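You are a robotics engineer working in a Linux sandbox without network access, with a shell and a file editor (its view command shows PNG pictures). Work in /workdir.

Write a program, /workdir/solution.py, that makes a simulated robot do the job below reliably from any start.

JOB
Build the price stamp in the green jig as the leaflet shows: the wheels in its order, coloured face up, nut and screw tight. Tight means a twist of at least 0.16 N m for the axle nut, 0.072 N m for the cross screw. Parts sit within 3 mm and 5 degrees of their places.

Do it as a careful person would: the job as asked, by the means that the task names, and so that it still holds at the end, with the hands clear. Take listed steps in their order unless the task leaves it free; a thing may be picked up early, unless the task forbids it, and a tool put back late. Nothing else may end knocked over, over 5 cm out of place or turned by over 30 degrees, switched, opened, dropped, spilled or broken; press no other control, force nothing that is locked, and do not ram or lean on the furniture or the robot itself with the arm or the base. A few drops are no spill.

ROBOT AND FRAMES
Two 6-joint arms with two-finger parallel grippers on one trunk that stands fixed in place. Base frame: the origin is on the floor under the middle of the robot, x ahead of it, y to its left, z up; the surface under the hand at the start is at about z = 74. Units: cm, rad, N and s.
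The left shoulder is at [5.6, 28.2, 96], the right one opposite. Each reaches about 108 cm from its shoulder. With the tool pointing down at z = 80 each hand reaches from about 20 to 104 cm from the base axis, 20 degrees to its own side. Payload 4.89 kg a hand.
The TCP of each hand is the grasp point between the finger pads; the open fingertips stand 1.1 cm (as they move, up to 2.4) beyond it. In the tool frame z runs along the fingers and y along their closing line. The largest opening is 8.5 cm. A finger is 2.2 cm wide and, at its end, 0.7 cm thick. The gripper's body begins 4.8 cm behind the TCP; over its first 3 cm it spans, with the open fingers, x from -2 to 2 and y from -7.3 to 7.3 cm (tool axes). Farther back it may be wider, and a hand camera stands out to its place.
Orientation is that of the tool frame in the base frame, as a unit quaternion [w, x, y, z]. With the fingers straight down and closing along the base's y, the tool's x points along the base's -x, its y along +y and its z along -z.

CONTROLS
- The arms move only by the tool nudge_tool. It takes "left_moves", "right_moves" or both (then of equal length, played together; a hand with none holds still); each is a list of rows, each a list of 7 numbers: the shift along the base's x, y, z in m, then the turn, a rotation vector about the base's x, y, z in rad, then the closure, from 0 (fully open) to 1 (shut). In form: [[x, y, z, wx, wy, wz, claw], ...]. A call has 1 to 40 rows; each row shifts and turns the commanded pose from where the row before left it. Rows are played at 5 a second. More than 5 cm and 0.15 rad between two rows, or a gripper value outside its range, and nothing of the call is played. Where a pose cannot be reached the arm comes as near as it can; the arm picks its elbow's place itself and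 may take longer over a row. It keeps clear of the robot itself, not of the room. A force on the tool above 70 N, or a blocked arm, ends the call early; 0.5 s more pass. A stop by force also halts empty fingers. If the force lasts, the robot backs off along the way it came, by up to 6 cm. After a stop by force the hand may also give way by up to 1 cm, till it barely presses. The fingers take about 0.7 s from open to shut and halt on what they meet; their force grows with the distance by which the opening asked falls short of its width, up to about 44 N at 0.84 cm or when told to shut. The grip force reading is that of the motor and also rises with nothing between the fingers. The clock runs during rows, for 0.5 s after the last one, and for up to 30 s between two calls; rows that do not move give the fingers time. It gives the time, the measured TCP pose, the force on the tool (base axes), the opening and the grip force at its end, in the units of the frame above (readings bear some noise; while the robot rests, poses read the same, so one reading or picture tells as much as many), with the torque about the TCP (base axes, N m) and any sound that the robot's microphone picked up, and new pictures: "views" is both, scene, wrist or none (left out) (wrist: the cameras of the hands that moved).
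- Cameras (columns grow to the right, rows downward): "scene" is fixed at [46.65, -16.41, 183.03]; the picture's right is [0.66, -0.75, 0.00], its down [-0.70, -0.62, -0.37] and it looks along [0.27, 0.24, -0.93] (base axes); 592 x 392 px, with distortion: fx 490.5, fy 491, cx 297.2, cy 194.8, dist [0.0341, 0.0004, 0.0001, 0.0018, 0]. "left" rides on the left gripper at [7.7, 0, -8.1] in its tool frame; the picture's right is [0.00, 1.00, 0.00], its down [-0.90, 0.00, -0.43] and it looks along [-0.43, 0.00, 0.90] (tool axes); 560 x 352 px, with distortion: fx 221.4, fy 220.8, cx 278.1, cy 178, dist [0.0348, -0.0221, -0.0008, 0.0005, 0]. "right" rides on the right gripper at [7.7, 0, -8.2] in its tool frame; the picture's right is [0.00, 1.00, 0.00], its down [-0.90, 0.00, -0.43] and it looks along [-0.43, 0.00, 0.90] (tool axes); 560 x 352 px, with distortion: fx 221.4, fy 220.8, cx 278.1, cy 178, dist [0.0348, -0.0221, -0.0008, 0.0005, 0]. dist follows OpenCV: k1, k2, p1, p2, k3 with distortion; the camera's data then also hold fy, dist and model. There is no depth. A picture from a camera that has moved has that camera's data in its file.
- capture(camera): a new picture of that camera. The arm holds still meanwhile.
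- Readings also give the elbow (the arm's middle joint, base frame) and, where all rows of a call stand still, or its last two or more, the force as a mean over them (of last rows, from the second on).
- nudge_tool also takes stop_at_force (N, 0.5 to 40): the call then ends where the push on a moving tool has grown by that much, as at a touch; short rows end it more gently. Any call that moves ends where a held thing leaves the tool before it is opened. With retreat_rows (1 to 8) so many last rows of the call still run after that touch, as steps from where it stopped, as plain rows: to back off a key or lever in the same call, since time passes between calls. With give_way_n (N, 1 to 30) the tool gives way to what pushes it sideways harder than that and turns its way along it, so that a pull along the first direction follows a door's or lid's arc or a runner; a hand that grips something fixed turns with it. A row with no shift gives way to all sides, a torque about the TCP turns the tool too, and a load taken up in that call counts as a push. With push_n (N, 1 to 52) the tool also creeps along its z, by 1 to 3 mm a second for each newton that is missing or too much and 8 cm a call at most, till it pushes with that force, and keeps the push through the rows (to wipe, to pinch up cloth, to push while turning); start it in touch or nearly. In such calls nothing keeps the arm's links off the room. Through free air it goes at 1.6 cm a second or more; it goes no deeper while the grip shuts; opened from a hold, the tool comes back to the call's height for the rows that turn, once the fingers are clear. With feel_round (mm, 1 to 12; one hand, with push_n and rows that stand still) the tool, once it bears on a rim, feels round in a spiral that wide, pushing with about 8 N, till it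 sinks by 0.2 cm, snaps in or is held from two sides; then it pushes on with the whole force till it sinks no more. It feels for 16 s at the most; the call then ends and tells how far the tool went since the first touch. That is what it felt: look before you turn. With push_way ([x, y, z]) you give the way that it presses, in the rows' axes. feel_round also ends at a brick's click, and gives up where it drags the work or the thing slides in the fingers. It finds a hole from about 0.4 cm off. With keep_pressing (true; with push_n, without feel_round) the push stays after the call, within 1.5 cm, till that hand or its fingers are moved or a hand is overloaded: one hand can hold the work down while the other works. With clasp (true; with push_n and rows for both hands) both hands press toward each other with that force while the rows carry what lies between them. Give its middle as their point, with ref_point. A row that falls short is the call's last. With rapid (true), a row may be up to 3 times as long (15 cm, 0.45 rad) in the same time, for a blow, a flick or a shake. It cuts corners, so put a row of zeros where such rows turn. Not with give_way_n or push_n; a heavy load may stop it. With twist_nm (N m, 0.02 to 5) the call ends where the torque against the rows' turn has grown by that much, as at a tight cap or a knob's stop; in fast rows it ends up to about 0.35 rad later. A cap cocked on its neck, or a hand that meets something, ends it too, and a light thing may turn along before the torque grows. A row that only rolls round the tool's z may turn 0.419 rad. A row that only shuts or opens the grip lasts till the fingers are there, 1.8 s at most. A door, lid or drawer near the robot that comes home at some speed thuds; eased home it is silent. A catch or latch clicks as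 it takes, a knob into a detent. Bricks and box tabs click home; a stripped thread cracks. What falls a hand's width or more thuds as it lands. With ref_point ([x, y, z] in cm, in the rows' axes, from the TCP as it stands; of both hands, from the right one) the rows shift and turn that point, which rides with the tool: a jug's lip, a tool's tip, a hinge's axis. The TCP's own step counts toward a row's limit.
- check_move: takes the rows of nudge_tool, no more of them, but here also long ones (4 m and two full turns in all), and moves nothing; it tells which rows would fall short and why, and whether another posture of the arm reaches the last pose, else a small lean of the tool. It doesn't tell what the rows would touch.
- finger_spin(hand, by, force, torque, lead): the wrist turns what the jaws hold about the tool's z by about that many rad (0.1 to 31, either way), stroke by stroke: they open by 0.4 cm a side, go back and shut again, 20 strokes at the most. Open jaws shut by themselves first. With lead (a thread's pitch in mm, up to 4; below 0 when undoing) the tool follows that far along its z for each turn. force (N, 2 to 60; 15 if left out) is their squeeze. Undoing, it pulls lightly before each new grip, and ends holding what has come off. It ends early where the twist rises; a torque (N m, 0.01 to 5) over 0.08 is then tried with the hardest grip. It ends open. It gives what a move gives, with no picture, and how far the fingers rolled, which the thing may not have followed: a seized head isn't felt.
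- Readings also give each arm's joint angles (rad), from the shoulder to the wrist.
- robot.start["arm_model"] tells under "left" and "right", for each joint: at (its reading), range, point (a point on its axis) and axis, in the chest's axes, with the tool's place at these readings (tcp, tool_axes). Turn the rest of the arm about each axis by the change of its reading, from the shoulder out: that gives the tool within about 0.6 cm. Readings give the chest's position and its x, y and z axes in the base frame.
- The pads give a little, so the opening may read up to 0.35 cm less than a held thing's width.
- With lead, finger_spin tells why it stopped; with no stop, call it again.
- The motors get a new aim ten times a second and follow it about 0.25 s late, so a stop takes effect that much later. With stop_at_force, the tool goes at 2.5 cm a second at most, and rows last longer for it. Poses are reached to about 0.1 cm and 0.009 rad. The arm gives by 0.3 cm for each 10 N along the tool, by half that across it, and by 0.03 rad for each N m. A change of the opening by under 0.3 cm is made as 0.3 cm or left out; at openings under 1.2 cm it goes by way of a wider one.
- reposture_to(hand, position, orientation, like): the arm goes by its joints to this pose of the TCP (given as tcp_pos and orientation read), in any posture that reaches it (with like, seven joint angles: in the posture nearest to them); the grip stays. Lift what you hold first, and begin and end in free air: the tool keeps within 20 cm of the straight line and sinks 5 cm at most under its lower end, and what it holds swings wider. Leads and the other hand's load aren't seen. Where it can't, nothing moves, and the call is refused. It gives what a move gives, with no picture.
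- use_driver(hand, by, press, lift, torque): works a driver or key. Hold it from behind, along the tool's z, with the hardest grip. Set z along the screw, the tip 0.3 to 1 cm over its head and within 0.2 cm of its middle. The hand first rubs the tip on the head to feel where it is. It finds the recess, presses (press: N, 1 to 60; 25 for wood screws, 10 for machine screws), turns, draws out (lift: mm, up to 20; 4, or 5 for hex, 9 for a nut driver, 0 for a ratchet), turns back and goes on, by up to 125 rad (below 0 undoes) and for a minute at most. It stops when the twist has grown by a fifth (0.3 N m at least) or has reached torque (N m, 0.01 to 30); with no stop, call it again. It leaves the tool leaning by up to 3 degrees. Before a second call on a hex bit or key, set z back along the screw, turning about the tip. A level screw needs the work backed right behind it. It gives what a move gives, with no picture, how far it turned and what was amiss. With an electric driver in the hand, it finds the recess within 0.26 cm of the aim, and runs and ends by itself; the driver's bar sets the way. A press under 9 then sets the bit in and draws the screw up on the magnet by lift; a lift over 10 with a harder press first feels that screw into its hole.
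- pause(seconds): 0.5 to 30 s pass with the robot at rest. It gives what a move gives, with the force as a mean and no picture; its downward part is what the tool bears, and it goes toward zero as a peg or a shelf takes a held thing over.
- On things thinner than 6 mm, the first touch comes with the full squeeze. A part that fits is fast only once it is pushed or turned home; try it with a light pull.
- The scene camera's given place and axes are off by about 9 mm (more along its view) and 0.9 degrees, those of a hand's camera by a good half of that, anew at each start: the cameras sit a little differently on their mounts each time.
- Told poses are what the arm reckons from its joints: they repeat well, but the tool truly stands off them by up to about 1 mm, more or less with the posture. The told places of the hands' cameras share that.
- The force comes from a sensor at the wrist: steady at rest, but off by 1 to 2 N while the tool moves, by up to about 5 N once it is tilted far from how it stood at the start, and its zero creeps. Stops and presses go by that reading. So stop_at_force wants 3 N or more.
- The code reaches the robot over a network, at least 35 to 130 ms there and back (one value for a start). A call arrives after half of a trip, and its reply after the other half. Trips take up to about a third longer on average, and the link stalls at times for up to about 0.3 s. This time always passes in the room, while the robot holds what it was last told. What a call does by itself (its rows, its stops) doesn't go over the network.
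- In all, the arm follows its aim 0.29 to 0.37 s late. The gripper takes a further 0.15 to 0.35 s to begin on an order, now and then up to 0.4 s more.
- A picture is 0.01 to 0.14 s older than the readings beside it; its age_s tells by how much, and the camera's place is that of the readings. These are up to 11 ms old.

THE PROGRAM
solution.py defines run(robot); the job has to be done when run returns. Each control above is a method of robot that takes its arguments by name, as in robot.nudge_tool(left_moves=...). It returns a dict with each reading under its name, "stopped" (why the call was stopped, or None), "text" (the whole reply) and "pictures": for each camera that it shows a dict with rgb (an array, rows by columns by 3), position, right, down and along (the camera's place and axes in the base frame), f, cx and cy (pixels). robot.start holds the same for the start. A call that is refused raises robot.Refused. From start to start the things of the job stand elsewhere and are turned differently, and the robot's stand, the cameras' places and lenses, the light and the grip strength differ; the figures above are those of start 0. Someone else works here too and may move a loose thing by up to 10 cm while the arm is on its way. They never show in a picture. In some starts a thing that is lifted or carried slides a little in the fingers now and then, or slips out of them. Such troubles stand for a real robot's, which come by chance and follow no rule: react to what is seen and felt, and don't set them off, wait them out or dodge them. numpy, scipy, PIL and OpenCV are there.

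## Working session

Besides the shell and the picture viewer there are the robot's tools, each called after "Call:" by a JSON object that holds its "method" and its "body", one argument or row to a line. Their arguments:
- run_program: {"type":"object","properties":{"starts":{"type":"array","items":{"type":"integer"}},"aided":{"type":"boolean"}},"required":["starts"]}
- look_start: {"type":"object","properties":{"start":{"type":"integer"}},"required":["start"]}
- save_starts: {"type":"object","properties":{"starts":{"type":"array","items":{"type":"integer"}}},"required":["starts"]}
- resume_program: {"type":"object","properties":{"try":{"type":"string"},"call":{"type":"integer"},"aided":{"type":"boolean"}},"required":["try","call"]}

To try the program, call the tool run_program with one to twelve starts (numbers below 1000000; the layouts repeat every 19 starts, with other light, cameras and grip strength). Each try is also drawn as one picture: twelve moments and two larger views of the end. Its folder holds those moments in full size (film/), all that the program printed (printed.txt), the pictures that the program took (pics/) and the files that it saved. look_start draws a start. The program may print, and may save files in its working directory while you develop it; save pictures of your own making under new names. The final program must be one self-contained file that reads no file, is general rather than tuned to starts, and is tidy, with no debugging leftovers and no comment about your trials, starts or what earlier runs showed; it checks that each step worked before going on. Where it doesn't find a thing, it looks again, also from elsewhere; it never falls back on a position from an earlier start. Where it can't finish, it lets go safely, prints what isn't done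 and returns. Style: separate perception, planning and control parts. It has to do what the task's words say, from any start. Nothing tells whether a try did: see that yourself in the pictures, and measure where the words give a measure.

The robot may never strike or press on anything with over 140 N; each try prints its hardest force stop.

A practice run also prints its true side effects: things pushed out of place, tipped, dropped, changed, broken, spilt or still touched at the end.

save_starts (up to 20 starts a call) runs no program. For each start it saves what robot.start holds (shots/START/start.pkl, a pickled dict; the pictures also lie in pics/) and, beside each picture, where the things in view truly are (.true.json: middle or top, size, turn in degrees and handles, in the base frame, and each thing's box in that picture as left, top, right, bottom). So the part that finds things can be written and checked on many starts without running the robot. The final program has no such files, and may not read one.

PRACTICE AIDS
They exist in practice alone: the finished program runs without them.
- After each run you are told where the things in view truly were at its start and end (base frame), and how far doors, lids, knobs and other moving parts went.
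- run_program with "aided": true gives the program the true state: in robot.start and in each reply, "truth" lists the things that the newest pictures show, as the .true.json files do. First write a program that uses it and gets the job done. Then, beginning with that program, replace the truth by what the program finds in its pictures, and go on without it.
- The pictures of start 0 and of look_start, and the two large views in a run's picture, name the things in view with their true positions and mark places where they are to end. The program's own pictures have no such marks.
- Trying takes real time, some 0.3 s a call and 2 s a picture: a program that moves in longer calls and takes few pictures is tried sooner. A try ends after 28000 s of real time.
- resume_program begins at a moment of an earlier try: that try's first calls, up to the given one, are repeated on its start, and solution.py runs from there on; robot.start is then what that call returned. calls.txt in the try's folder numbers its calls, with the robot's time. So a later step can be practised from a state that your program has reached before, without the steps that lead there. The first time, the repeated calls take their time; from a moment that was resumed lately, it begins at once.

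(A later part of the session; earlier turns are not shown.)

```bash
cd /workdir; cat dev/p0_geometry.py dev/p1_camera.py dev/p2_solids.py dev/p3_models.py
```

```text
import contextlib
import functools
import itertools
import math
from dataclasses import dataclass

import cv2
import numpy as np
from scipy import ndimage
from scipy.spatial import cKDTree
from scipy.spatial.distance import cdist
from scipy.spatial.transform import Rotation

# ======================================================================================
# Geometry (cm, rad; poses are 4x4 matrices)
# ======================================================================================

EX, EY, EZ = np.eye(3)
DOWN = np.diag([-1.0, 1.0, -1.0])
rad = math.radians


def rot(vector):
    return cv2.Rodrigues(np.asarray(vector, float))[0]


def rotvec(matrix):
    return Rotation.from_matrix(matrix).as_rotvec()


def pose(position=(0, 0, 0), rotation=np.eye(3)):
    out = np.eye(4)
    out[:3, :3], out[:3, 3] = rotation, position
    return out


def inverse(frame):
    return pose(-frame[:3, :3].T @ frame[:3, 3], frame[:3, :3].T)


def apply(frame, points):
    return np.asarray(points, float) @ frame[:3, :3].T + frame[:3, 3]


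def shifted(frame, shift):
    """The frame moved along the base's axes."""
    return pose(frame[:3, 3] + shift, frame[:3, :3])


def stepped(frame, step):
    """The frame moved and turned in its own axes by [x, y, z, wx, wy, wz]."""
    return frame @ pose(step[:3], rot(step[3:]))


def level_pose(position, yaw=0.0):
    return pose(position, rot(EZ * yaw))


def yaw_of(frame):
    return math.atan2(frame[1, 0], frame[0, 0])


def lean_of(frame):
    return math.acos(min(1.0, frame[2, 2]))


def wrap(angle):
    return (angle + math.pi) % (2 * math.pi) - math.pi


def norm(vector):
    return float(np.linalg.norm(vector))


def unit(vectors):
    return vectors / np.maximum(np.linalg.norm(vectors, axis=-1, keepdims=True), 1e-9)


def tool_axes(heading=0.0, tilt=0.0):
    """Fingers down, the camera behind them; tilt swings the fingertips toward the heading."""
    return rot(EZ * heading) @ rot(EY * -tilt) @ DOWN


# ======================================================================================
# Perception: cameras
# ======================================================================================

class Mount:
    """Where a hand's camera sits on its tool, as told and as calibrated, and its white balance."""

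    def __init__(self, tool, picture):
        axes = tool[:3, :3].T @ camera_axes(picture)
        self.told = pose(tool[:3, :3].T @ (picture["position"] - tool[:3, 3]), axes)
        self.true = self.told.copy()
        rgb = np.asarray(picture["rgb"], np.float32)[:len(picture["rgb"]) // 2] + 1
        self.balance = 1 / np.median(rgb / rgb.mean(2, keepdims=True), axis=(0, 1))


def camera_axes(picture):
    u, _, vt = np.linalg.svd(np.column_stack([picture[k] for k in ("right", "down", "along")]))
    return u @ vt


class View:
    """A picture with its lens and the pose of the tool that carried the camera."""

    def __init__(self, picture, mount, tcp, opening):
        self.rgb = np.asarray(picture["rgb"], np.float32) * mount.balance
        self.mount, self.opening = mount, opening
        self.tool = pose(tcp, camera_axes(picture) @ mount.told[:3, :3].T)
        self.focal = np.array([picture["f"], picture.get("fy", picture["f"])], float)
        self.centre = np.array([picture["cx"], picture["cy"]], float)
        self.dist = np.array(picture.get("dist", np.zeros(5)), float)
        self.size = np.array(self.rgb.shape[1::-1])
        self.brightness = float(np.median(self.rgb[:self.size[1] * 2 // 3:4, ::4]))
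        self.cache = {}

    @property
    def camera(self):
        return self.tool @ self.mount.true

    @property
    def eye(self):
        return self.camera[:3, 3]

    def project(self, points):
        """Pixels of base-frame points; far outside the picture for those out of sight."""
        local = apply(inverse(self.camera), points)
        depth = np.maximum(local[..., 2], 1e-3)
        x, y = local[..., 0] / depth, local[..., 1] / depth
        r2 = x * x + y * y
        k1, k2, p1, p2, k3 = self.dist
        gain = 1 + r2 * (k1 + r2 * (k2 + r2 * k3))
        bent = np.stack([x * gain + 2 * p1 * x * y + p2 * (r2 + 2 * x * x),
                         y * gain + p1 * (r2 + 2 * y * y) + 2 * p2 * x * y], -1)
        limit = 1.3 * np.sum((self.size / 2 / self.focal) ** 2)
        return np.where((r2 < limit)[..., None], bent * self.focal + self.centre, -1000.0)

    def rays(self, pixels):
        pixels = np.asarray(pixels, float)
        lens = np.array([[self.focal[0], 0, self.centre[0]], [0, self.focal[1], self.centre[1]], [0, 0, 1]])
        flat = cv2.undistortPointsIter(pixels.reshape(-1, 1, 2), lens, self.dist, None, None,
                                       (cv2.TERM_CRITERIA_COUNT, 20, 0)).reshape(pixels.shape)
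        return unit(np.concatenate([flat, np.ones_like(flat[..., :1])], -1) @ self.camera[:3, :3].T)

    def on_plane(self, pixels, height):
        rays = self.rays(pixels)
        return self.eye + rays * ((height - self.eye[2]) / np.minimum(rays[..., 2], -1e-3))[..., None]


def sample(image, pixels, method=cv2.INTER_LINEAR):
    """The image's values at an array of pixels."""
    flat = pixels.reshape(-1, 2).astype(np.float32)
    rows = np.concatenate([flat, np.zeros((-len(flat) % 512, 2), np.float32)]).reshape(-1, 512, 2)
    values = cv2.remap(image, rows, None, method, borderMode=cv2.BORDER_REPLICATE)
    return values.reshape(-1, *image.shape[2:])[:len(flat)].reshape(pixels.shape[:-1] + image.shape[2:])


# ======================================================================================
# Perception: solid models and their outlines
# ======================================================================================

def circle(radius, x=0.0, y=0.0, sides=24):
    angles = np.arange(sides) * 2 * math.pi / sides
    return np.column_stack([x + radius * np.cos(angles), y + radius * np.sin(angles)])


def rectangle(x0, x1, y0, y1):
    return np.array([[x0, y0], [x1, y0], [x1, y1], [x0, y1]], float)


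def tongue(radius, length):
    """A half disc round the origin, drawn out along x to a square end."""
    angles = np.linspace(math.pi / 2, 3 * math.pi / 2, 13)
    arc = radius * np.column_stack([np.cos(angles), np.sin(angles)])
    return np.vstack([arc, [[length, -radius], [length, radius]]])


def at_height(outline, z):
    return np.column_stack([outline, np.full(len(outline), z)])


class Lines:
    """Straight pieces, each between two faces, cut into evenly spread sample points."""

    def __init__(self, starts, ends, normals_a, normals_b, crease, spacing):
        counts = np.maximum(1, np.round(np.linalg.norm(ends - starts, axis=1) / spacing)).astype(int)
        index = np.repeat(np.arange(len(starts)), counts)
        share = np.concatenate([(np.arange(n) + 0.5) / n for n in counts])[:, None]
        self.points = starts[index] * (1 - share) + ends[index] * share
        self.tangents = unit(ends - starts)[index]
        self.normals_a, self.normals_b, self.crease = normals_a[index], normals_b[index], crease[index]

    def drawn(self, eye):
        """Which samples lie on a silhouette or on a sharp edge that faces the eye."""
        sight = eye - self.points
        a, b = (np.sum(sight * normals, 1) > 0 for normals in (self.normals_a, self.normals_b))
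        return (a != b) | (a & b & self.crease)


class Solid:
    """A convex body between two counter-clockwise rings of corners, the upper one last."""

    def __init__(self, lower, upper, rims=(True, True), spacing=0.2):
        self.corners = np.vstack([lower, upper])
        count = len(lower)
        next_lower, next_upper = np.roll(lower, -1, 0), np.roll(upper, -1, 0)
        sides = unit(np.cross(next_lower - lower, upper - lower))
        up = unit(np.cross(lower - lower.mean(0), next_lower - lower.mean(0)).sum(0))
        self.normals = np.vstack([sides, -up, up])
        self.offsets = np.sum(self.normals * np.vstack([lower, lower[0], upper[0]]), 1)
        before = np.roll(sides, 1, 0)
        pieces = [(lower, upper, before, sides, np.sum(before * sides, 1) < 0.7)]
        for shown, ring, after, cap in zip(rims, (lower, upper), (next_lower, next_upper), (-up, up)):
            if shown:
                pieces.append((ring, after, sides, np.tile(cap, (count, 1)), np.ones(count, bool)))
        self.lines = Lines(*(np.concatenate(column) for column in zip(*pieces)), spacing)

    def depth(self, points):
        """How far points lie inside (negative outside)."""
        return (self.offsets - points @ self.normals.T).min(-1)

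    def hides(self, eye, points, margin=-0.02):
        """Whether the sight line to each point passes through the body grown by the margin."""
        room = self.offsets + margin - self.normals @ eye
        rate = (points - eye) @ self.normals.T
        with np.errstate(divide="ignore", invalid="ignore"):
            cut = room / rate
        enter = np.where(rate < 0, cut, 0).max(1)
        leave = np.where(rate > 0, cut, 1).min(1)
        return enter < np.minimum(leave, 1)


def prism(outline, z0, z1, **options):
    return Solid(at_height(outline, z0), at_height(outline, z1), **options)


def turned(profile, frame=np.eye(4), sides=24, spacing=0.2):
    """A lathed body round the frame's z, from its (height, radius) pairs."""
    rings = [apply(frame, at_height(circle(radius, sides=sides), z)) for z, radius in profile]
    last = len(rings) - 2
    return [Solid(rings[i], rings[i + 1], (i == 0, i == last), spacing) for i in range(last + 1)]


def marking(outline, z, spacing=0.2):
    """A closed line on a face that looks up: a hole's rim, or a print's border."""
    ring = at_height(outline, z)
    ups = np.tile(EZ, (len(ring), 1))
    return Lines(ring, np.roll(ring, -1, 0), ups, ups, np.ones(len(ring), bool), spacing)


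class Shape:
    """A thing's model: convex bodies, and lines on them."""

    def __init__(self, solids, markings=()):
        self.solids = list(solids)
        self.lines = [solid.lines for solid in self.solids] + list(markings)
        self.points = np.vstack([lines.points for lines in self.lines])
        self.tangents = np.vstack([lines.tangents for lines in self.lines])
        self.corners = np.vstack([solid.corners for solid in self.solids])

    def depth(self, points):
        return np.max([solid.depth(points) for solid in self.solids], 0)

    def hides(self, eye, points, margin=-0.02):
        return np.any([solid.hides(eye, points, margin) for solid in self.solids], 0)

    def outline(self, eye):
        """The indices of the sample points that an eye in the shape's frame sees as edges."""
        index = np.flatnonzero(np.concatenate([lines.drawn(eye) for lines in self.lines]))
        return index[~self.hides(eye, self.points[index])]
# ======================================================================================
# Perception: the things' models. Origins lie at the bottom, on the axis of the axle where
# a part has one, and x runs from the axle toward the handle.
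# ======================================================================================

TABLE = 74.0
TRAY_FLOOR, PEG_TOP = 0.5, 1.3
JIG_TOP = 0.95
PLATE = 0.38
AXLE = 8.5
BLOCK_X, BLOCK = 4.3, 6.15
WHEEL, SPACER, COVER, NUT = 0.9, 0.4, 0.38, 1.4
COVER_SEAT = 6.6
SCREW, SHANK = 1.75, 1.4
SCREW_AT_REST = pose((0, 0, 0.33), rot(EY * rad(80))) @ pose((0, 0, -SCREW / 2))
ALONG_X = np.array([[0.0, 1, 0], [0, 0, 1], [1, 0, 0]]).T
SHEET = pose((0, 0, 0.45), rot(EX * rad(60)))
WHEEL_ICONS = [(11.0, 26.3), (19.1, 26.3), (-13.2, 17.45), (-5.1, 17.45), (2.95, 17.45)]
KNOB = [(1.6, 0.9), (2.4, 0.68), (3.4, 0.56), (4.6, 0.93), (5.8, 1.36), (6.8, 1.35), (7.6, 1.11), (7.9, 0.6)]

JIG_SHAPE = Shape(
    [prism(rectangle(-4, 14, -4.2, 4.2), 0, JIG_TOP), prism(rectangle(9.35, 10.27, -1.18, 1.18), JIG_TOP, 2.95)],
    [marking(rectangle(-2.45, 7.06, -2.45, 2.45), 1.18), marking(tongue(1.595, 6.2), 1.18)]
    + [marking(circle(0.39, x, y, 12), 0.93) for x in (-3.17, 13.24) for y in (-3.32, 3.32)])
AXLE_SHAPE = Shape(
    [prism(tongue(1.5, 6.1), 0, PLATE), *turned([(PLATE, 0.4), (AXLE - 0.2, 0.4), (AXLE, 0.3)])]
    + [prism(circle(0.25, x, 0, 12), PLATE, 1.2) for x in (3.5, 5.1)])
BLOCK_SHAPE = Shape(
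    [prism(rectangle(-1.6, 1.6, -1.3, 1.3), 0, BLOCK), *turned(KNOB, pose((0, 0, 3.08), ALONG_X))],
    [marking(circle(0.24, sides=12), BLOCK)])
WHEEL_SHAPE = Shape([prism(circle(2.06, sides=10) @ rot(EZ * math.pi / 2)[:2, :2], 0, WHEEL)],
                    [marking(circle(1.73), WHEEL), marking(circle(0.46), WHEEL)])
SPACER_SHAPE = Shape([prism(circle(1.3, sides=36), 0, SPACER)], [marking(circle(0.45), SPACER)])
COVER_SHAPE = Shape([prism(tongue(1.5, 6.1), 0, COVER)],
                    [marking(circle(0.44), COVER), marking(circle(0.29, BLOCK_X, 0, 16), COVER)])
NUT_SHAPE = Shape([prism(circle(1.37, sides=36), 0.4, NUT), prism(circle(0.7), 0, 0.4, rims=(False, False))],
                  [marking(circle(0.45), NUT)])
SCREW_SHAPE, LYING_SCREW_SHAPE = (
    Shape(turned([(0, 0.185), (SHANK, 0.185)], frame, spacing=0.08)
          + turned([(SHANK, 0.43), (SCREW, 0.43)], frame, spacing=0.08)) for frame in (np.eye(4), SCREW_AT_REST))
LEAFLET_SHAPE = Shape([Solid(*(apply(SHEET, at_height(rectangle(-21, 21, 0, 30), z)) for z in (-0.05, 0)), spacing=0.6)])
EASEL_SHAPE = Shape([Solid(at_height(rectangle(-21, 21, 0, 19.5), 0), at_height(rectangle(-21, 21, 14.9, 15.2), 26.5),
                           spacing=2)])


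def fingertip(opening):
    """How far the fingertips stand beyond the TCP; the fingers swing on links."""
    return math.sqrt(5.75 ** 2 - (opening / 2 - 0.57) ** 2) - 3.33


@functools.lru_cache(maxsize=256)
def hand_shape(opening):
    """The pads, links and palm in the tool frame."""
    half, tip = opening / 2, fingertip(opening)
    solids = [prism(rectangle(-3.1, 3.1, -3.8, 3.8), -14, -6.4)]
    for side in (-1, 1):
        def ring(width, inner, outer, z):
            return at_height(rectangle(-width, width, *sorted((side * inner, side * outer))), z)
        solids += [Solid(ring(1.1, half, half + 0.75, tip - 3.75), ring(1.1, half, half + 0.7, tip)),
                   Solid(ring(0.75, half + 0.5, half + 1.6, tip - 4.4), ring(0.75, half + 0.5, half + 1.2, tip - 0.5)),
                   Solid(ring(1.95, 0.7, 7.0, -8.0), ring(1.95, half + 0.1, half + 3.0, tip - 4.4))]
    return Shape(solids)
```

```bash
cd /workdir; cat dev/p4_fitting.py dev/p5_finding.py
```

```text
# ======================================================================================
# Perception: fitting models to the edges in pictures
# ======================================================================================

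@dataclass(eq=False)
class Body:
    """A shape at a pose: in the base frame, or in the tool frame while it is held."""
    shape: Shape
    frame: np.ndarray
    support: float = 0.0

    @property
    def points(self):
        return apply(self.frame, self.shape.points)

    @property
    def middle(self):
        return apply(self.frame, (self.shape.corners.min(0) + self.shape.corners.max(0)) / 2)

    def hides(self, eye, points, margin):
        back = inverse(self.frame)
        return self.shape.hides(apply(back, eye), apply(back, points), margin)


def in_sight(view, points, blockers=()):
    """Which points lie in the picture, with neither the fingers nor a blocker before them."""
    pixels = view.project(points)
    seen = np.all((pixels > 4) & (pixels < view.size - 5), 1)
    for body in (Body(hand_shape(round(view.opening, 1)), view.tool), *blockers):
        seen[seen] = ~body.hides(view.eye, points[seen], 0.06)
    return seen


def seen_outline(view, shape, frame, blockers=()):
    """The outline's points and tangents that the view shows, in the shape's frame."""
    index = shape.outline(apply(inverse(frame), view.eye))
    index = index[in_sight(view, apply(frame, shape.points[index]), blockers)]
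    return shape.points[index], shape.tangents[index]


def pixel_tangents(view, points, tangents):
    pixels = view.project(points)
    return pixels, unit(view.project(points + 0.02 * tangents) - pixels)


def edge_field(rgb, blur, floor=3.0):
    """Per pixel, a vector at twice the edge's angle, near unit length on clear edges."""
    gx, gy = (cv2.Sobel(rgb, cv2.CV_32F, *order, scale=0.125) for order in ((1, 0), (0, 1)))
    xx, yy, xy = (cv2.GaussianBlur(np.sum(product, 2), (0, 0), blur) for product in (gx * gx, gy * gy, gx * gy))
    return np.dstack([yy - xx, -2 * xy]) / (xx + yy + floor ** 2)[..., None]


def doubled(directions):
    x, y = directions[..., 0], directions[..., 1]
    return np.stack([x * x - y * y, 2 * x * y], -1)


def shift_scores(view, shape, frame, shifts, blockers=(), blur=0.8):
    """How well the outline lies on edges for each shift of the frame, from -1 to 1."""
    points, tangents = seen_outline(view, shape, frame, blockers)
    if len(points) < 8:
        return np.zeros(len(shifts))
    stride = 1 + len(points) // 150
    points, tangents = apply(frame, points[::stride]), tangents[::stride] @ frame[:3, :3].T
    directions = doubled(pixel_tangents(view, points, tangents)[1])
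    if blur not in view.cache:
        view.cache[blur] = edge_field(view.rgb, blur)
    found = sample(view.cache[blur], view.project(points + shifts[:, None]))
    return np.sum(found * directions, 2).mean(1)


def shift_grid(reach, step, heights=(0.0,)):
    ticks = np.arange(-round(reach / step), round(reach / step) + 1) * step
    return np.array([(x, y, z) for x in ticks for y in ticks for z in heights])


def best_guesses(views, shape, frames, shifts, count=1, blockers=(), blur=0.8):
    """The best shift of each frame; the best few of these."""
    ranked = []
    for frame in frames:
        scores = sum(shift_scores(view, shape, frame, shifts, blockers, blur) for view in views)
        ranked.append((scores.max(), shifted(frame, shifts[scores.argmax()])))
    return [frame for _, frame in sorted(ranked, key=lambda entry: -entry[0])[:count]]


def nearest_edges(view, points, tangents, reach):
    """For each outline point: the edge pixel next to it, the outline's normal, and a weight."""
    pixels, along = pixel_tangents(view, points, tangents)
    across = along[:, ::-1] * (-1, 1)
    offsets = np.arange(-reach - 1, reach + 1.01, 0.25)
    comb = pixels[:, None] + offsets[:, None] * across[:, None]
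    profile = sum(sample(view.rgb, comb + k * along[:, None], cv2.INTER_CUBIC) for k in (-1, 0, 1)) / 3
    slope = np.linalg.norm(profile[:, 4:] - profile[:, :-4], axis=2)
    before, middle, after, offsets = slope[:, :-2], slope[:, 1:-1], slope[:, 2:], offsets[3:-3]
    merit = ((middle >= before) & (middle > after)) * np.minimum(middle, 25) * np.exp(-1.4 * (offsets / reach) ** 2)
    best = merit.argmax(1)
    a, b, c, merit = (values[np.arange(len(points)), best] for values in (before, middle, after, merit))
    offset = offsets[best] + 0.25 * np.clip(0.5 * (a - c) / np.minimum(a - 2 * b + c, -1e-6), -1, 1)
    return pixels + across * offset[:, None], across, np.where(merit > 0, np.clip((b - 3) / 10, 0, 1), 0)


def offset_between(frame, other):
    """The step that takes the frame to the other."""
    relative = inverse(frame) @ other
    return np.concatenate([relative[:3, 3], rotvec(relative[:3, :3])])


def robust_step(jacobian, misses, weights, scale, spread, strayed):
    """A least-squares step that plays down outliers and is tied to a prior."""
    prior = (0.5 / np.maximum(spread, 1e-5)) ** 2
    step = np.zeros(len(prior))
    for _ in range(4):
        trust = weights / (1 + ((misses - jacobian @ step) / scale) ** 2)
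        step = np.linalg.solve(jacobian.T @ (jacobian * trust[:, None]) + np.diag(prior),
                               jacobian.T @ (trust * misses) - prior * strayed)
    return step


def pose_jacobian(view, frame, points, across):
    """How the points' pixels move across the outline with each of the frame's six steps."""
    pixels = view.project(apply(frame, points))
    moved = view.project(np.array([apply(stepped(frame, step), points) for step in np.eye(6) * 1e-4]))
    return np.sum((moved - pixels) * across, 2).T / 1e-4


def fit(views, shape, frame, spread, held=False, blockers=(), prior=None, reaches=(3, 2, 2, 1.5, 1.5, 1.5)):
    """Pulls the shape onto the edges near it; spread bounds each of its frame's six steps."""
    prior = frame if prior is None else prior
    for reach in reaches:
        rows = []
        for view in views:
            place = view.tool @ frame if held else frame
            points, tangents = seen_outline(view, shape, place, blockers)
            if len(points) >= 8:
                edges, across, weights = nearest_edges(view, apply(place, points), tangents @ place[:3, :3].T, reach)
                misses = np.sum((edges - view.project(apply(place, points))) * across, 1)
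                rows.append((pose_jacobian(view, place, points, across), misses, weights))
        if not rows:
            return Body(shape, frame)
        jacobian, misses, weights = (np.concatenate(column) for column in zip(*rows))
        step = robust_step(jacobian, misses, weights, reach / 4, np.array(spread), offset_between(prior, frame))
        frame = stepped(frame, step)
    return Body(shape, frame, float(np.mean(np.minimum(2 * weights, 1) * (np.abs(misses) < 0.7))))


def mount_step(views, frame, marks, spread, prior):
    """One step for the camera's mount and the jig's pose, from (points, pixels, normals, weights) per view."""
    mount, rows = views[0].mount, []
    start = mount.true
    for view, (points, pixels, across, weights) in zip(views, marks):
        world = apply(frame, points)
        here, by_mount = view.project(world), []
        for step in np.eye(6) * 1e-4:
            mount.true = stepped(start, step)
            by_mount.append(np.sum((view.project(world) - here) * across, 1) / 1e-4)
        mount.true = start
        rows.append((np.column_stack([pose_jacobian(view, frame, points, across), *by_mount]),
                     np.sum((pixels - here) * across, 1), weights))
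    jacobian, misses, weights = (np.concatenate(column) for column in zip(*rows))
    strayed = np.concatenate([offset_between(prior, frame), offset_between(mount.told, start)])
    scale = max(0.35, float(np.median(np.abs(misses))))
    step = robust_step(jacobian, misses, weights, scale, np.array([*spread, 1, 1, 1, 0.02, 0.02, 0.02]), strayed)
    mount.true = stepped(start, step[6:])
    return stepped(frame, step[:6])


def calibrate(views, frame):
    """Finds the camera's true mount, and the jig with it, from varied views of the jig."""
    turns = [stepped(frame, [0, 0, 0, 0, 0, angle]) for angle in (-0.04, 0, 0.04)]
    shifts, spread, prior = shift_grid(2.4, 0.24, (-1.2, -0.6, 0, 0.6, 1.2)), (3, 3, 0.004, 0, 0, 0.2), frame
    guesses = [best_guesses([view], JIG_SHAPE, turns, shifts, blur=1.3)[0] for view in views]
    alone = [fit([view], JIG_SHAPE, guess, (1, 1, 1, 0.02, 0.02, 0.05)) for view, guess in zip(views, guesses)]
    marks = []
    for view, body in zip(views, alone):
        points, tangents = seen_outline(view, JIG_SHAPE, body.frame)
        pixels, along = pixel_tangents(view, apply(body.frame, points), tangents @ body.frame[:3, :3].T)
        marks.append((points, pixels, along[:, ::-1] * (-1, 1), np.full(len(points), body.support ** 2)))
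    for _ in range(6):
        frame = mount_step(views, frame, marks, spread, prior)
    for reach in (2.5, 2, 1.5, 1.5, 1.5):
        outlines = [seen_outline(view, JIG_SHAPE, frame) for view in views]
        marks = [(points, *nearest_edges(view, apply(frame, points), tangents @ frame[:3, :3].T, reach))
                 for view, (points, tangents) in zip(views, outlines)]
        frame = mount_step(views, frame, marks, spread, prior)
    return fit(views, JIG_SHAPE, frame, (0.1, 0.1, 0, 0, 0, 0.01), reaches=(1.5,))


# ======================================================================================
# Perception: finding things
# ======================================================================================

# hue, its tolerance (degrees), and the least saturation
WHEEL_TINTS = ("red", "blue", "yellow")
TINTS = {"red": (3, 16, 0.35), "blue": (223, 25, 0.3), "yellow": (47, 10, 0.45), "brass": (42, 8, 0.5),
         "maroon": (3, 20, 0.25), "green": (148, 25, 0.28)}


def to_hsv(rgb):
    return np.moveaxis(cv2.cvtColor(np.float32(rgb).reshape(-1, 1, 3), cv2.COLOR_RGB2HSV).reshape(rgb.shape), -1, 0)


def hue_miss(hue, tint):
    return np.abs((hue - TINTS[tint][0] + 180) % 360 - 180)


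def tinted(rgb, tint):
    """How well pixels match a tint, from 0 to 1."""
    _, width, least = TINTS[tint]
    hue, saturation, value = to_hsv(rgb)
    return (np.clip(2.5 - 2 * hue_miss(hue, tint) / width, 0, 1)
            * np.clip(0.5 + 8 * (saturation * value / (value + 6) - least), 0, 1))


def clear_pixels(view, blockers=()):
    """1 where the picture shows neither the hand nor a blocker, else 0."""
    pixels = np.stack(np.meshgrid(*(np.arange(1.5, size, 4) for size in view.size)), -1)
    far = (view.eye + 200 * view.rays(pixels)).reshape(-1, 3)
    hidden = [body.hides(view.eye, far, 0.15) for body in (Body(hand_shape(round(view.opening, 1)), view.tool), *blockers)]
    clear = cv2.erode(np.float32(~np.any(hidden, 0)).reshape(pixels.shape[:2]), np.ones((2, 2)))
    clear = cv2.resize(clear, tuple(view.size), interpolation=cv2.INTER_NEAREST)
    clear[[0, -1]] = clear[:, [0, -1]] = 0
    return clear


class Plan:
    """A view laid flat on a level plane: rows run along the base's y, columns along its x."""

    def __init__(self, view, height, pitch=0.2, blockers=()):
        reach = 1.5 * (view.eye[2] - height)
        xs, ys = (np.arange(-reach, reach, pitch) + middle for middle in view.eye[:2])
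        self.points = np.stack(np.broadcast_arrays(xs, ys[:, None], height), -1)
        pixels = view.project(self.points)
        valid = sample(clear_pixels(view, blockers), pixels) > 0.99
        used = (ndimage.find_objects(np.uint8(valid)) or [np.s_[:9, :9]])[0]
        self.points, self.valid, self.pitch = self.points[used], valid[used], pitch
        self.rgb = sample(view.rgb, pixels[used])

    def cells(self, reach, yaw=0.0):
        """The x and y of a filter's cells, in axes turned by the yaw."""
        ticks = np.arange(-math.ceil(reach / self.pitch), math.ceil(reach / self.pitch) + 1) * self.pitch
        x, y = np.meshgrid(ticks, ticks)
        return x * math.cos(yaw) + y * math.sin(yaw), y * math.cos(yaw) - x * math.sin(yaw)

    def sightings(self, scores, yaws, least, apart=1.5):
        """The peaks of one score map for each yaw, as (score, pose)."""
        best, index = np.max(scores, 0), np.argmax(scores, 0)
        window = np.ones((2 * round(apart / self.pitch) + 1,) * 2)
        peaks = np.nonzero((best >= cv2.dilate(best, window)) & (best > least) & self.valid)
        return [(float(best[cell]), level_pose(self.points[cell], yaws[index[cell]])) for cell in zip(*peaks)]

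    def outlines(self, shape, height, least, yaws):
        """Where edges run like those of the shape's level face at that height."""
        level = (abs(shape.points[:, 2] - height) < 0.01) & (abs(shape.tangents[:, 2]) < 0.01)
        field = edge_field(self.rgb, 0.8, 2.0) * cv2.erode(np.float32(self.valid), np.ones((5, 5)))[..., None]
        reach, scores = math.ceil(abs(shape.points[level, :2]).max() * 1.1 / self.pitch), []
        for yaw in yaws:
            points, tangents = (vectors[level] @ rot(EZ * yaw).T for vectors in (shape.points, shape.tangents))
            columns, rows = np.round(points[:, :2].T / self.pitch).astype(int) + reach
            kernel = np.zeros((2 * reach + 1, 2 * reach + 1, 2))
            np.add.at(kernel, (rows, columns), doubled(tangents) / len(points))
            scores.append(sum(filtered(field[..., k], kernel[..., k]) for k in range(2)))
        return self.sightings(scores, yaws, least)

    def patches(self, match, outside, reach, least, yaws=(0.0,), border=0.8):
        """Where a patch matches and its border does not; outside(x, y) is the distance from its outline."""
        scores = []
        for yaw in yaws:
            distance = outside(*self.cells(reach + border, yaw))
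            inner, outer = distance < 0, (distance > 0.25 * border) & (distance < 1.25 * border)
            scores.append(filtered(match * self.valid, inner / inner.sum() - outer / outer.sum()))
        return self.sightings(scores, yaws, least)


def filtered(image, kernel):
    return cv2.filter2D(np.float32(image), -1, np.float32(kernel), borderType=cv2.BORDER_CONSTANT)


def strongest(sightings, count, apart=2.0):
    """The poses of the best sightings that lie apart from each other."""
    frames = []
    for _, frame in sorted(sightings, key=lambda sighting: -sighting[0]):
        if len(frames) < count and all(norm((frame - other)[:2, 3]) > apart for other in frames):
            frames.append(frame)
    return frames


def find_jig(views):
    """The jig's pose to about a centimetre, or None."""
    found = []
    for view in views:
        plan = Plan(view, TABLE + JIG_TOP, 0.4)
        seen = plan.patches(tinted(plan.rgb, "green"), lambda x, y: np.maximum(abs(x) - 9, abs(y) - 4.2), 10.5, 0.35,
                            np.radians(np.arange(0, 180, 6)), 1.6)
        for middle in strongest(seen, 2, 6):
            frames = [stepped(middle, [0, 0, -JIG_TOP, 0, 0, turn + half]) @ pose((-5, 0, 0))
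                      for turn in (-0.1, -0.05, 0, 0.05, 0.1) for half in (0, math.pi)]
            for guess in best_guesses([view], JIG_SHAPE, frames, shift_grid(1.5, 0.25, (-1.2, -0.6, 0, 0.6, 1.2)), 2):
                found.append(fit([view], JIG_SHAPE, guess, (1, 1, 1, 0.02, 0.02, 0.1)))
    best = max(found, key=lambda body: body.support, default=None)
    if best and best.support > 0.5:
        return level_pose((*best.frame[:2, 3], TABLE), yaw_of(best.frame))
    return None


def find_leaflet(views, jig):
    """The leaflet that stands behind the jig, or None."""
    frames = [stepped(jig, [5, 15, 0, 0, 0, turn]) for turn in np.radians(np.arange(-15, 16, 3))]
    shifts = np.array([(x, y, 0) for x in np.arange(-20, 20, 0.7) for y in np.arange(-7, 7, 0.7)]) @ jig[:3, :3].T
    guesses = best_guesses(views, LEAFLET_SHAPE, frames, shifts, 3, blur=2.0)
    best = max((fit(views, LEAFLET_SHAPE, guess, (2, 2, 0.3, 0.01, 0, 0.1), reaches=(5, 4, 3, 2, 2, 2))
                for guess in guesses), key=lambda body: body.support)
    return level_pose((*best.frame[:2, 3], TABLE), yaw_of(best.frame)) if best.support > 0.6 else None


def refit_leaflet(views, leaflet):
    guess = best_guesses(views, LEAFLET_SHAPE, [leaflet], shift_grid(2.5, 0.25), blur=1.5)[0]
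    return fit(views, LEAFLET_SHAPE, guess, (1, 1, 0.03, 0.002, 0, 0.1), reaches=(6, 4, 3, 2, 2, 2)).frame


def read_wheel_order(views, leaflet):
    """The colours of the wheels that the leaflet's steps call for, or None."""
    order = []
    for x, y in WHEEL_ICONS:
        icon, paper = (apply(leaflet @ SHEET, shift_grid(reach, reach / 4) + (x, y, 0)) for reach in (0.45, 2.0))
        colours = [sample(view.rgb, view.project(icon)).mean(0) / np.median(sample(view.rgb, view.project(paper)), 0)
                   for view in views if in_sight(view, paper).all()]
        if not colours:
            return None
        hue, saturation, _ = to_hsv(np.mean(colours, 0))
        tint = min(WHEEL_TINTS, key=lambda name: hue_miss(hue, name))
        if saturation < 0.15 or hue_miss(hue, tint) > 20:
            return None
        order.append(tint)
    return order


def find_wall(views, jig, outward, distances, blockers):
    """The wall in a direction from the jig, as (normal, offset), by the shade at its foot; or None."""
    normal = jig[:3, :3] @ outward
    points = (jig[:3, 3] + np.multiply.outer(distances, normal)[:, None]
              + np.multiply.outer(np.arange(-55, 55, 0.5), np.cross(EZ, normal)))
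    total, count = np.zeros((2, len(distances)))
    for view in views:
        pixels = view.project(points)
        shade = ndimage.uniform_filter(np.log(sample(view.rgb, pixels).mean(2) + 5), (3, 9))
        ridge = (np.roll(shade, 8, 0) + np.roll(shade, -8, 0)) / 2 - shade
        valid = ndimage.minimum_filter(sample(clear_pixels(view, blockers), pixels), (19, 9), mode="constant") > 0.99
        total += np.sum(np.clip(ridge, -0.1, 0.1) * valid, 1)
        count += np.sum(valid, 1)
    strength = total / (count + 50)
    return (normal, jig[:3, 3] @ normal + distances[strength.argmax()]) if strength.max() > 0.03 else None
```

```bash
cd /workdir; cat dev/p5z_parts.py dev/p6_kinematics.py
```

```text
# ======================================================================================
# Perception: the loose parts
# ======================================================================================

class Kind:
    """A kind of part: its model, how it may lie, and how it shows in pictures."""
    floors = (0.0, TRAY_FLOOR)
    at_rest, anchor = np.eye(4), np.zeros(3)
    spread = (0.5, 0.5, 0.5, 0, 0, 0.2)
    reach, distance, least_support = 0.8, 22.0, 0.55

    def __init__(self, name, shape):
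        self.name, self.shape = name, shape

    def sightings(self, view, blockers):
        """Scored rough poses of the anchor of what might be such a part."""
        raise NotImplementedError

    def seed(self, frame):
        return level_pose((*apply(frame, self.anchor)[:2], TABLE + self.floors[0]), yaw_of(frame))

    def rests(self, seed):
        """The poses worth trying for a rough one."""
        return [stepped(seed, [0, 0, 0, 0, 0, turn]) for turn in (-0.1, 0, 0.1)]

    def likeness(self, views, frame, blockers):
        """How well the colours suit the part, from 0 to 1."""
        return 1.0

    def refit(self, views, frame, blockers, spread=None):
        body = fit(views, self.shape, frame, spread or self.spread, blockers=blockers)
        body.support *= self.likeness(views, body.frame, blockers)
        return body

    def examine(self, views, seed, blockers):
        """The part's best fit near a rough pose; its support tells whether it is there."""
        shifts = shift_grid(self.reach, self.reach / 4, np.array(self.floors) - self.floors[0])
        guesses = best_guesses(views, self.shape, self.rests(seed), shifts, 2, blockers)
        return max((self.refit(views, guess, blockers) for guess in guesses), key=lambda body: body.support)

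    def grounded(self, views, frame, blockers):
        """The fit with the part on the nearest of its floors, unless it clearly lies on something else."""
        gap = min((TABLE + floor - frame[2, 3] for floor in self.floors), key=abs)
        if abs(gap) > 0.3:
            return self.refit(views, frame, blockers)
        return self.refit(views, shifted(frame, EZ * gap), blockers, (0.5, 0.5, 0, 0, 0, 0.2))


def colours_at(views, points, blockers):
    """The colours that the views show at the points, and how bright these are for their pictures."""
    found = [sample(view.rgb, view.project(points))[in_sight(view, points, blockers)] for view in views]
    return np.vstack(found), np.concatenate([rgb.max(1) / view.brightness for rgb, view in zip(found, views)])


def all_but_jig(blockers):
    """Coloured parts can be made out even where they lie on the jig."""
    return [body for body in blockers if body.shape is not JIG_SHAPE]


def mean_or_zero(values):
    return float(np.mean(values)) if len(values) else 0.0


class Plate(Kind):
    """A bare metal part, known by its outline alone."""
    least_support = 0.68

    def __init__(self, name, shape, floors):
        super().__init__(name, shape)
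        self.floors = floors

    def sightings(self, view, blockers):
        plan = Plan(view, TABLE + self.floors[0] + PLATE, 0.28, blockers)
        return [(score, shifted(frame, -EZ * PLATE))
                for score, frame in plan.outlines(self.shape, PLATE, 0.2, np.radians(np.arange(0, 360, 7.5)))]


class Disc(Kind):
    """A round part with a face of one colour."""

    def __init__(self, name, shape, tint, radius):
        super().__init__(name, shape)
        self.tint, self.radius, self.height = tint, radius, shape.corners[:, 2].max()

    def match(self, rgb, brightness):
        return tinted(rgb, self.tint) * (np.clip(5 * (brightness - 0.7), 0, 1) if self.tint == "red" else 1)

    def sightings(self, view, blockers):
        plan = Plan(view, TABLE + self.floors[0] + self.height, 0.2, all_but_jig(blockers))
        match = self.match(plan.rgb, plan.rgb.max(2) / view.brightness)
        seen = plan.patches(match, lambda x, y: np.hypot(x, y) - self.radius, self.radius, 0.3)
        return [(score, shifted(frame, -EZ * self.height)) for score, frame in seen]

    def rests(self, seed):
        return [stepped(seed, [0, 0, 0, 0, 0, turn]) for turn in (0, 0.2, 0.4)]

    def face_and_ground(self, views, frame, blockers):
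        """The colours on a ring on the face, and on one round the part."""
        return [colours_at(views, apply(frame, at_height(circle(radius), z)), blockers)
                for radius, z in ((self.radius / 2 + 0.25, self.height), (self.radius + 0.8, self.height / 2))]

    def likeness(self, views, frame, blockers):
        face, ground = (mean_or_zero(self.match(*colours)) for colours in self.face_and_ground(views, frame, blockers))
        return float(np.clip(1.4 * (face - ground), 0, 1))


class Spacer(Disc):
    """A white ring, brighter than all round it."""
    floors = (PEG_TOP, TRAY_FLOOR, 0.0)

    def match(self, rgb, brightness):
        return np.clip(4 * (brightness - 1.05), 0, 1) * (to_hsv(rgb)[1] < 0.2)

    def likeness(self, views, frame, blockers):
        shares = []
        for view in views:
            face, ground = self.face_and_ground([view], frame, blockers)
            if len(face[1]) and len(ground[1]):
                darker = np.mean(ground[1] < 0.92 * np.median(face[1]))
                shares.append(min(1.0, 1.3 * np.mean(self.match(*face))) * min(1.0, 1.1 * darker) ** 2)
        return mean_or_zero(shares)


class HandleBlock(Kind):
    """The block rests on its edge and its knob, or flat where something props the knob."""
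    at_rest = pose((0, 0, 0.49), rot(EY * rad(17.7)))
    spread = (0.5, 0.5, 0.5, 0.05, 0.15, 0.15)
    floors = (0.0,)
    reach, anchor = 1.2, np.array([5.6, 0, 3.08])

    @staticmethod
    def match(rgb, brightness):
        return tinted(rgb, "maroon") * np.clip(5 * (1.25 - brightness), 0, 1)

    def sightings(self, view, blockers):
        plan = Plan(view, TABLE + 2.0, 0.3, all_but_jig(blockers))
        match = self.match(plan.rgb, plan.rgb.max(2) / view.brightness)
        return plan.patches(match, lambda x, y: 1.3 * (np.hypot(x / 2.2, y / 1.3) - 1), 3.0, 0.35,
                            np.radians(np.arange(0, 180, 15)))

    def rests(self, seed):
        frames = []
        for turn, lean in itertools.product(range(0, 360, 12), (6, 17)):
            axes = seed[:3, :3] @ rot(EZ * rad(turn)) @ rot(EY * rad(lean))
            frames.append(pose((*(seed[:3, 3] - axes @ self.anchor)[:2], TABLE + 1.6 * math.sin(rad(lean))), axes))
        return frames

    def likeness(self, views, frame, blockers):
        knob = apply(frame, shift_grid(0.6, 0.3) + self.anchor + (0.6, 0, 0))
        return min(1.0, 1.5 * mean_or_zero(self.match(*colours_at(views, knob, blockers))))

    def grounded(self, views, frame, blockers):
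        return self.refit(views, frame, blockers)


class Screw(Kind):
    """The screw lies on its head's rim and its tip, a small grey speck on a plain ground."""
    spread = (0.3, 0.3, 0.2, 0, 0, 0.2)
    reach, distance, least_support = 0.6, 17.5, 0.45

    def sightings(self, view, blockers):
        plan = Plan(view, TABLE + 0.55, 0.12, blockers)
        smooth = cv2.GaussianBlur(plan.rgb, (0, 0), 1.0)
        shade = np.log(smooth.mean(2) + 10)
        rods = [np.uint8((abs(y) < 0.07) & (abs(x) < 1.6))
                for x, y in (plan.cells(1.6, yaw) for yaw in np.radians(np.arange(0, 180, 15)))]
        # Whatever a rod longer than the screw fits into is ground, rim or tool.
        floor = np.max([cv2.morphologyEx(shade, cv2.MORPH_OPEN, rod) for rod in rods], 0)
        ceiling = np.min([cv2.morphologyEx(shade, cv2.MORPH_CLOSE, rod) for rod in rods], 0)
        coloured = ndimage.binary_dilation(to_hsv(smooth)[1] > 0.22, iterations=2)
        match = np.where(coloured, 0, np.minimum(ceiling - floor, 0.3))
        near_colour = cv2.GaussianBlur(np.float32(coloured), (0, 0), 4)
        seen = plan.patches(match * (1 - near_colour) ** 4, lambda x, y: np.hypot(x, y) - 0.8, 0.8, 0.03)
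        return [(score, shifted(frame, -EZ * 0.55)) for score, frame in seen]

    def rests(self, seed):
        return [level_pose((*seed[:2, 3], TABLE), turn) for turn in np.radians(np.arange(0, 360, 15))]

    def likeness(self, views, frame, blockers):
        """Bare steel, with nothing but plain ground or wood close round it."""
        around = apply(frame, at_height(circle(1.0) * (1.45, 1.0), 0.33))
        along = apply(frame @ SCREW_AT_REST, np.outer(np.linspace(0.2, SCREW - 0.1, 9), EZ))
        shares = []
        for view in views:
            (rgb, ring), (steel, body) = (colours_at([view], points, blockers) for points in (around, along))
            ring = ring[to_hsv(rgb)[1] < 0.22] if len(ring) else ring
            if len(ring) > 8 and len(body):
                ground = np.median(ring)
                plain = np.mean(abs(np.log(ring / ground)) < 0.22)
                stands_out = min(1.0, np.mean(abs(body - ground)) / ground / 0.1)
                shares.append(plain ** 3 * stands_out * np.mean((to_hsv(steel)[1] < 0.2) & (body > 0.35 * ground)))
        return min(1.0, 1.15 * mean_or_zero(shares))


AXLE_PLATE = Plate("axle plate", AXLE_SHAPE, (0.0, TRAY_FLOOR))
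HANDLE_BLOCK = HandleBlock("handle block", BLOCK_SHAPE)
WHEELS = {tint: Disc(f"{tint} wheel", WHEEL_SHAPE, tint, 1.73) for tint in WHEEL_TINTS}
SPACER_RING = Spacer("spacer", SPACER_SHAPE, None, 1.3)
COVER_PLATE = Plate("cover plate", COVER_SHAPE, (PEG_TOP, TRAY_FLOOR, 0.0))
AXLE_NUT = Disc("axle nut", NUT_SHAPE, "brass", 1.4)
CROSS_SCREW = Screw("cross screw", LYING_SCREW_SHAPE)


def confirmed(sightings):
    """The sightings, each with the scores of the best others at its place added."""
    scores = np.array([score for score, _ in sightings])
    places = np.array([frame[:2, 3] for _, frame in sightings])
    return [(score + np.sort(scores[np.linalg.norm(places - frame[:2, 3], axis=1) < 0.9])[-4:].sum(), frame)
            for score, frame in sightings]


def candidates(kind, views, blockers, within, count=12):
    """Fits at the places within the work area where the views suggest such a part, the likeliest first."""
    seen = [(score, frame) for view in views for score, frame in kind.sightings(view, blockers) if within(frame[:3, 3])]
    bodies = []
    for seed in strongest(confirmed(seen), count):
        showing = [view for view in views if in_sight(view, seed[None, :3, 3], blockers)[0]]
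        nearest = sorted(showing, key=lambda view: norm(view.eye - seed[:3, 3]))[:3]
        if nearest:
            bodies.append(kind.examine(nearest, seed, blockers))
    return sorted(bodies, key=lambda body: -body.support)


def refit_held(view, load):
    """The held part's pose in the tool frame; it may have slid or swung between the pads."""
    steady = fit([view], load.shape, load.frame, (0.2, 0.2, 0.01, 0.01, 0.01, 0.03), held=True)
    pads = pose((0, 0, fingertip(view.opening) - 0.4))
    swung = [view.tool @ stepped(pads, [0, 0, 0, 0, angle, 0]) @ inverse(pads) @ load.frame
             for angle in np.radians(np.arange(-24, 25, 6))]
    slides = np.array([(x, 0, z) for x in np.arange(-0.9, 1, 0.15) for z in np.arange(-0.3, 1.3, 0.15)])
    guesses = best_guesses([view], load.shape, swung, slides @ view.tool[:3, :3].T, 2)
    free = max((fit([view], load.shape, inverse(view.tool) @ guess, (0.2, 0.2, 0.2, 0.08, 0.08, 0.05), held=True)
                for guess in guesses), key=lambda body: body.support)
    return free if free.support > steady.support + 0.1 else steady


def refit_placed(views, part, rise, blockers):
    """The pose of a part that was let go; it may have caught up to that far above its place, and lean."""
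    spread = (0.2, 0.2, 0.2, 0.03, 0.03, 0.1)
    placed = fit(views, part.shape, part.frame, spread, blockers=blockers)
    if placed.support > 0.8:
        return placed
    frames = [stepped(part.frame, [0, 0, 0, x, y, 0]) for x in (-0.12, -0.06, 0, 0.06, 0.12) for y in (-0.06, 0, 0.06)]
    guesses = best_guesses(views, part.shape, frames, shift_grid(0.4, 0.2, np.arange(0, rise + 0.3, 0.2)), 3, blockers)
    caught = max((fit(views, part.shape, guess, spread, blockers=blockers) for guess in guesses),
                 key=lambda body: body.support)
    return caught if caught.support > placed.support + 0.05 else placed


def clutter_points(near_views, far_views, middle, blockers, reach=7.5, pitch=0.3):
    """Points over the table that look coloured or black in all near views and in most far ones."""
    points = shift_grid(reach, pitch, np.arange(0.6, 4.1, 1.3 * pitch)) + (*middle[:2], TABLE)
    hits, misses = np.zeros((2, len(points)))
    for view, weight in [*((view, 9) for view in near_views), *((view, 1) for view in far_views)]:
        if "solid" not in view.cache:
            _, saturation, value = to_hsv(cv2.GaussianBlur(view.rgb, (0, 0), 0.7))
            solid = (saturation * value / (value + 6) > 0.23) | (value < 0.33 * view.brightness)
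            view.cache["solid"] = np.float32(solid)
        shown = in_sight(view, view.eye + 3 * (points - view.eye), blockers)
        solid = sample(view.cache["solid"], view.project(points)) > 0.3
        hits, misses = hits + (shown & solid), misses + weight * (shown & ~solid)
        points, hits, misses = (values[misses < 3] for values in (points, hits, misses))
        if not len(points):
            break
    return points[(hits >= 2) & (hits > 3 * misses)]


# ======================================================================================
# Planning: kinematics
# ======================================================================================

ROLL_LIMIT = rad(170)


def split_axes(axes):
    """A tool's heading, and the rotation vector that then swings it away from straight down."""
    normal = np.cross(-EZ, axes[:, 2])
    swing = unit(normal) * math.atan2(norm(normal), -axes[2, 2])
    return yaw_of(rot(-swing) @ axes @ DOWN), swing


class Linkage:
    """An arm's lengths, taken from the robot's model, and its elbow-up inverse kinematics."""

    def __init__(self, model, chest):
        points = apply(chest, model["point"])
        axes = np.array(model["axis"]) @ chest[:3, :3].T
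        across = axes[1]
        self.base = points[0]
        self.upper, self.fore = (norm(np.cross(points[b] - points[a], across)) for a, b in ((1, 3), (3, 4)))
        self.offset = (points[5] - self.base) @ across
        self.wrist = abs((points[6] - points[5]) @ axes[5])
        self.hand = abs((apply(chest, model["tcp"]) - points[5]) @ axes[6])

    def bearing(self, tool):
        """The direction in which the arm points when the tool is there."""
        x, y, _ = tool[:3, 3] - self.hand * tool[:3, 2] - self.base
        return math.atan2(y, x) - math.asin(np.clip(self.offset / math.hypot(x, y), -1, 1))

    def roll(self, tool):
        return wrap(split_axes(tool[:3, :3])[0] - self.bearing(tool))

    def wrist_joints(self, tool):
        """The arm's plane, the wrist's centre and middle axis, and the knuckle at the forearm's end."""
        ahead, across = rot(EZ * self.bearing(tool))[:, :2].T
        centre = tool[:3, 3] - self.hand * tool[:3, 2]
        pivot = unit(np.cross(tool[:3, 2], across))
        return ahead, across, centre, pivot, centre - self.wrist * pivot - self.offset * across

    def spare(self, tool):
        """The reach that is left over; none where the wrist can't take the pose."""
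        _, across, _, pivot, knuckle = self.wrist_joints(tool)
        span = norm(knuckle - self.base)
        if span < 18 or abs(tool[:3, 2] @ across) > 0.93 or -tool[:3, 0] @ pivot < math.cos(ROLL_LIMIT):
            return 0.0
        return self.upper + self.fore - span

    def posture(self, tool):
        """The links as spheres (centres, radii); None out of reach."""
        if self.spare(tool) < 0.6:
            return None
        ahead, across, centre, pivot, knuckle = self.wrist_joints(tool)
        span = norm(knuckle - self.base)
        lift = math.atan2(knuckle[2] - self.base[2], (knuckle - self.base) @ ahead) + math.acos(
            (span ** 2 + self.upper ** 2 - self.fore ** 2) / (2 * span * self.upper))
        elbow = self.base + self.upper * (ahead * math.cos(lift) + EZ * math.sin(lift))
        side = unit(self.offset * across)
        links = [(elbow, elbow + 18 * side, 6.5), (elbow, knuckle, 5.0), (knuckle - 2 * side, knuckle + 13 * side, 4.5),
                 (centre - (self.wrist + 2) * pivot, centre, 4.5),
                 (centre - 2 * tool[:3, 2], tool[:3, 3] - 12 * tool[:3, 2], 4.5)]
        centres = np.vstack([np.linspace(start, end, 6) for start, end, _ in links])
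        return centres, np.repeat([radius for _, _, radius in links], 6)

    def between(self, start, goal, stride=4.0, turn=0.12):
        """Poses on the straight way to the goal, with the wrist rolling within its range."""
        ends = [split_axes(frame[:3, :3]) for frame in (start, goal)]
        first, last = (self.bearing(frame) + self.roll(frame) for frame in (start, goal))
        angle = abs(last - first) + norm(ends[1][1] - ends[0][1])
        count = max(1, math.ceil(norm(goal[:3, 3] - start[:3, 3]) / stride), math.ceil(angle / turn))
        return [pose(start[:3, 3] + share * (goal[:3, 3] - start[:3, 3]),
                     rot(ends[0][1] + share * (ends[1][1] - ends[0][1])) @ tool_axes(first + share * (last - first)))
                for share in np.arange(1, count + 1) / count]
```

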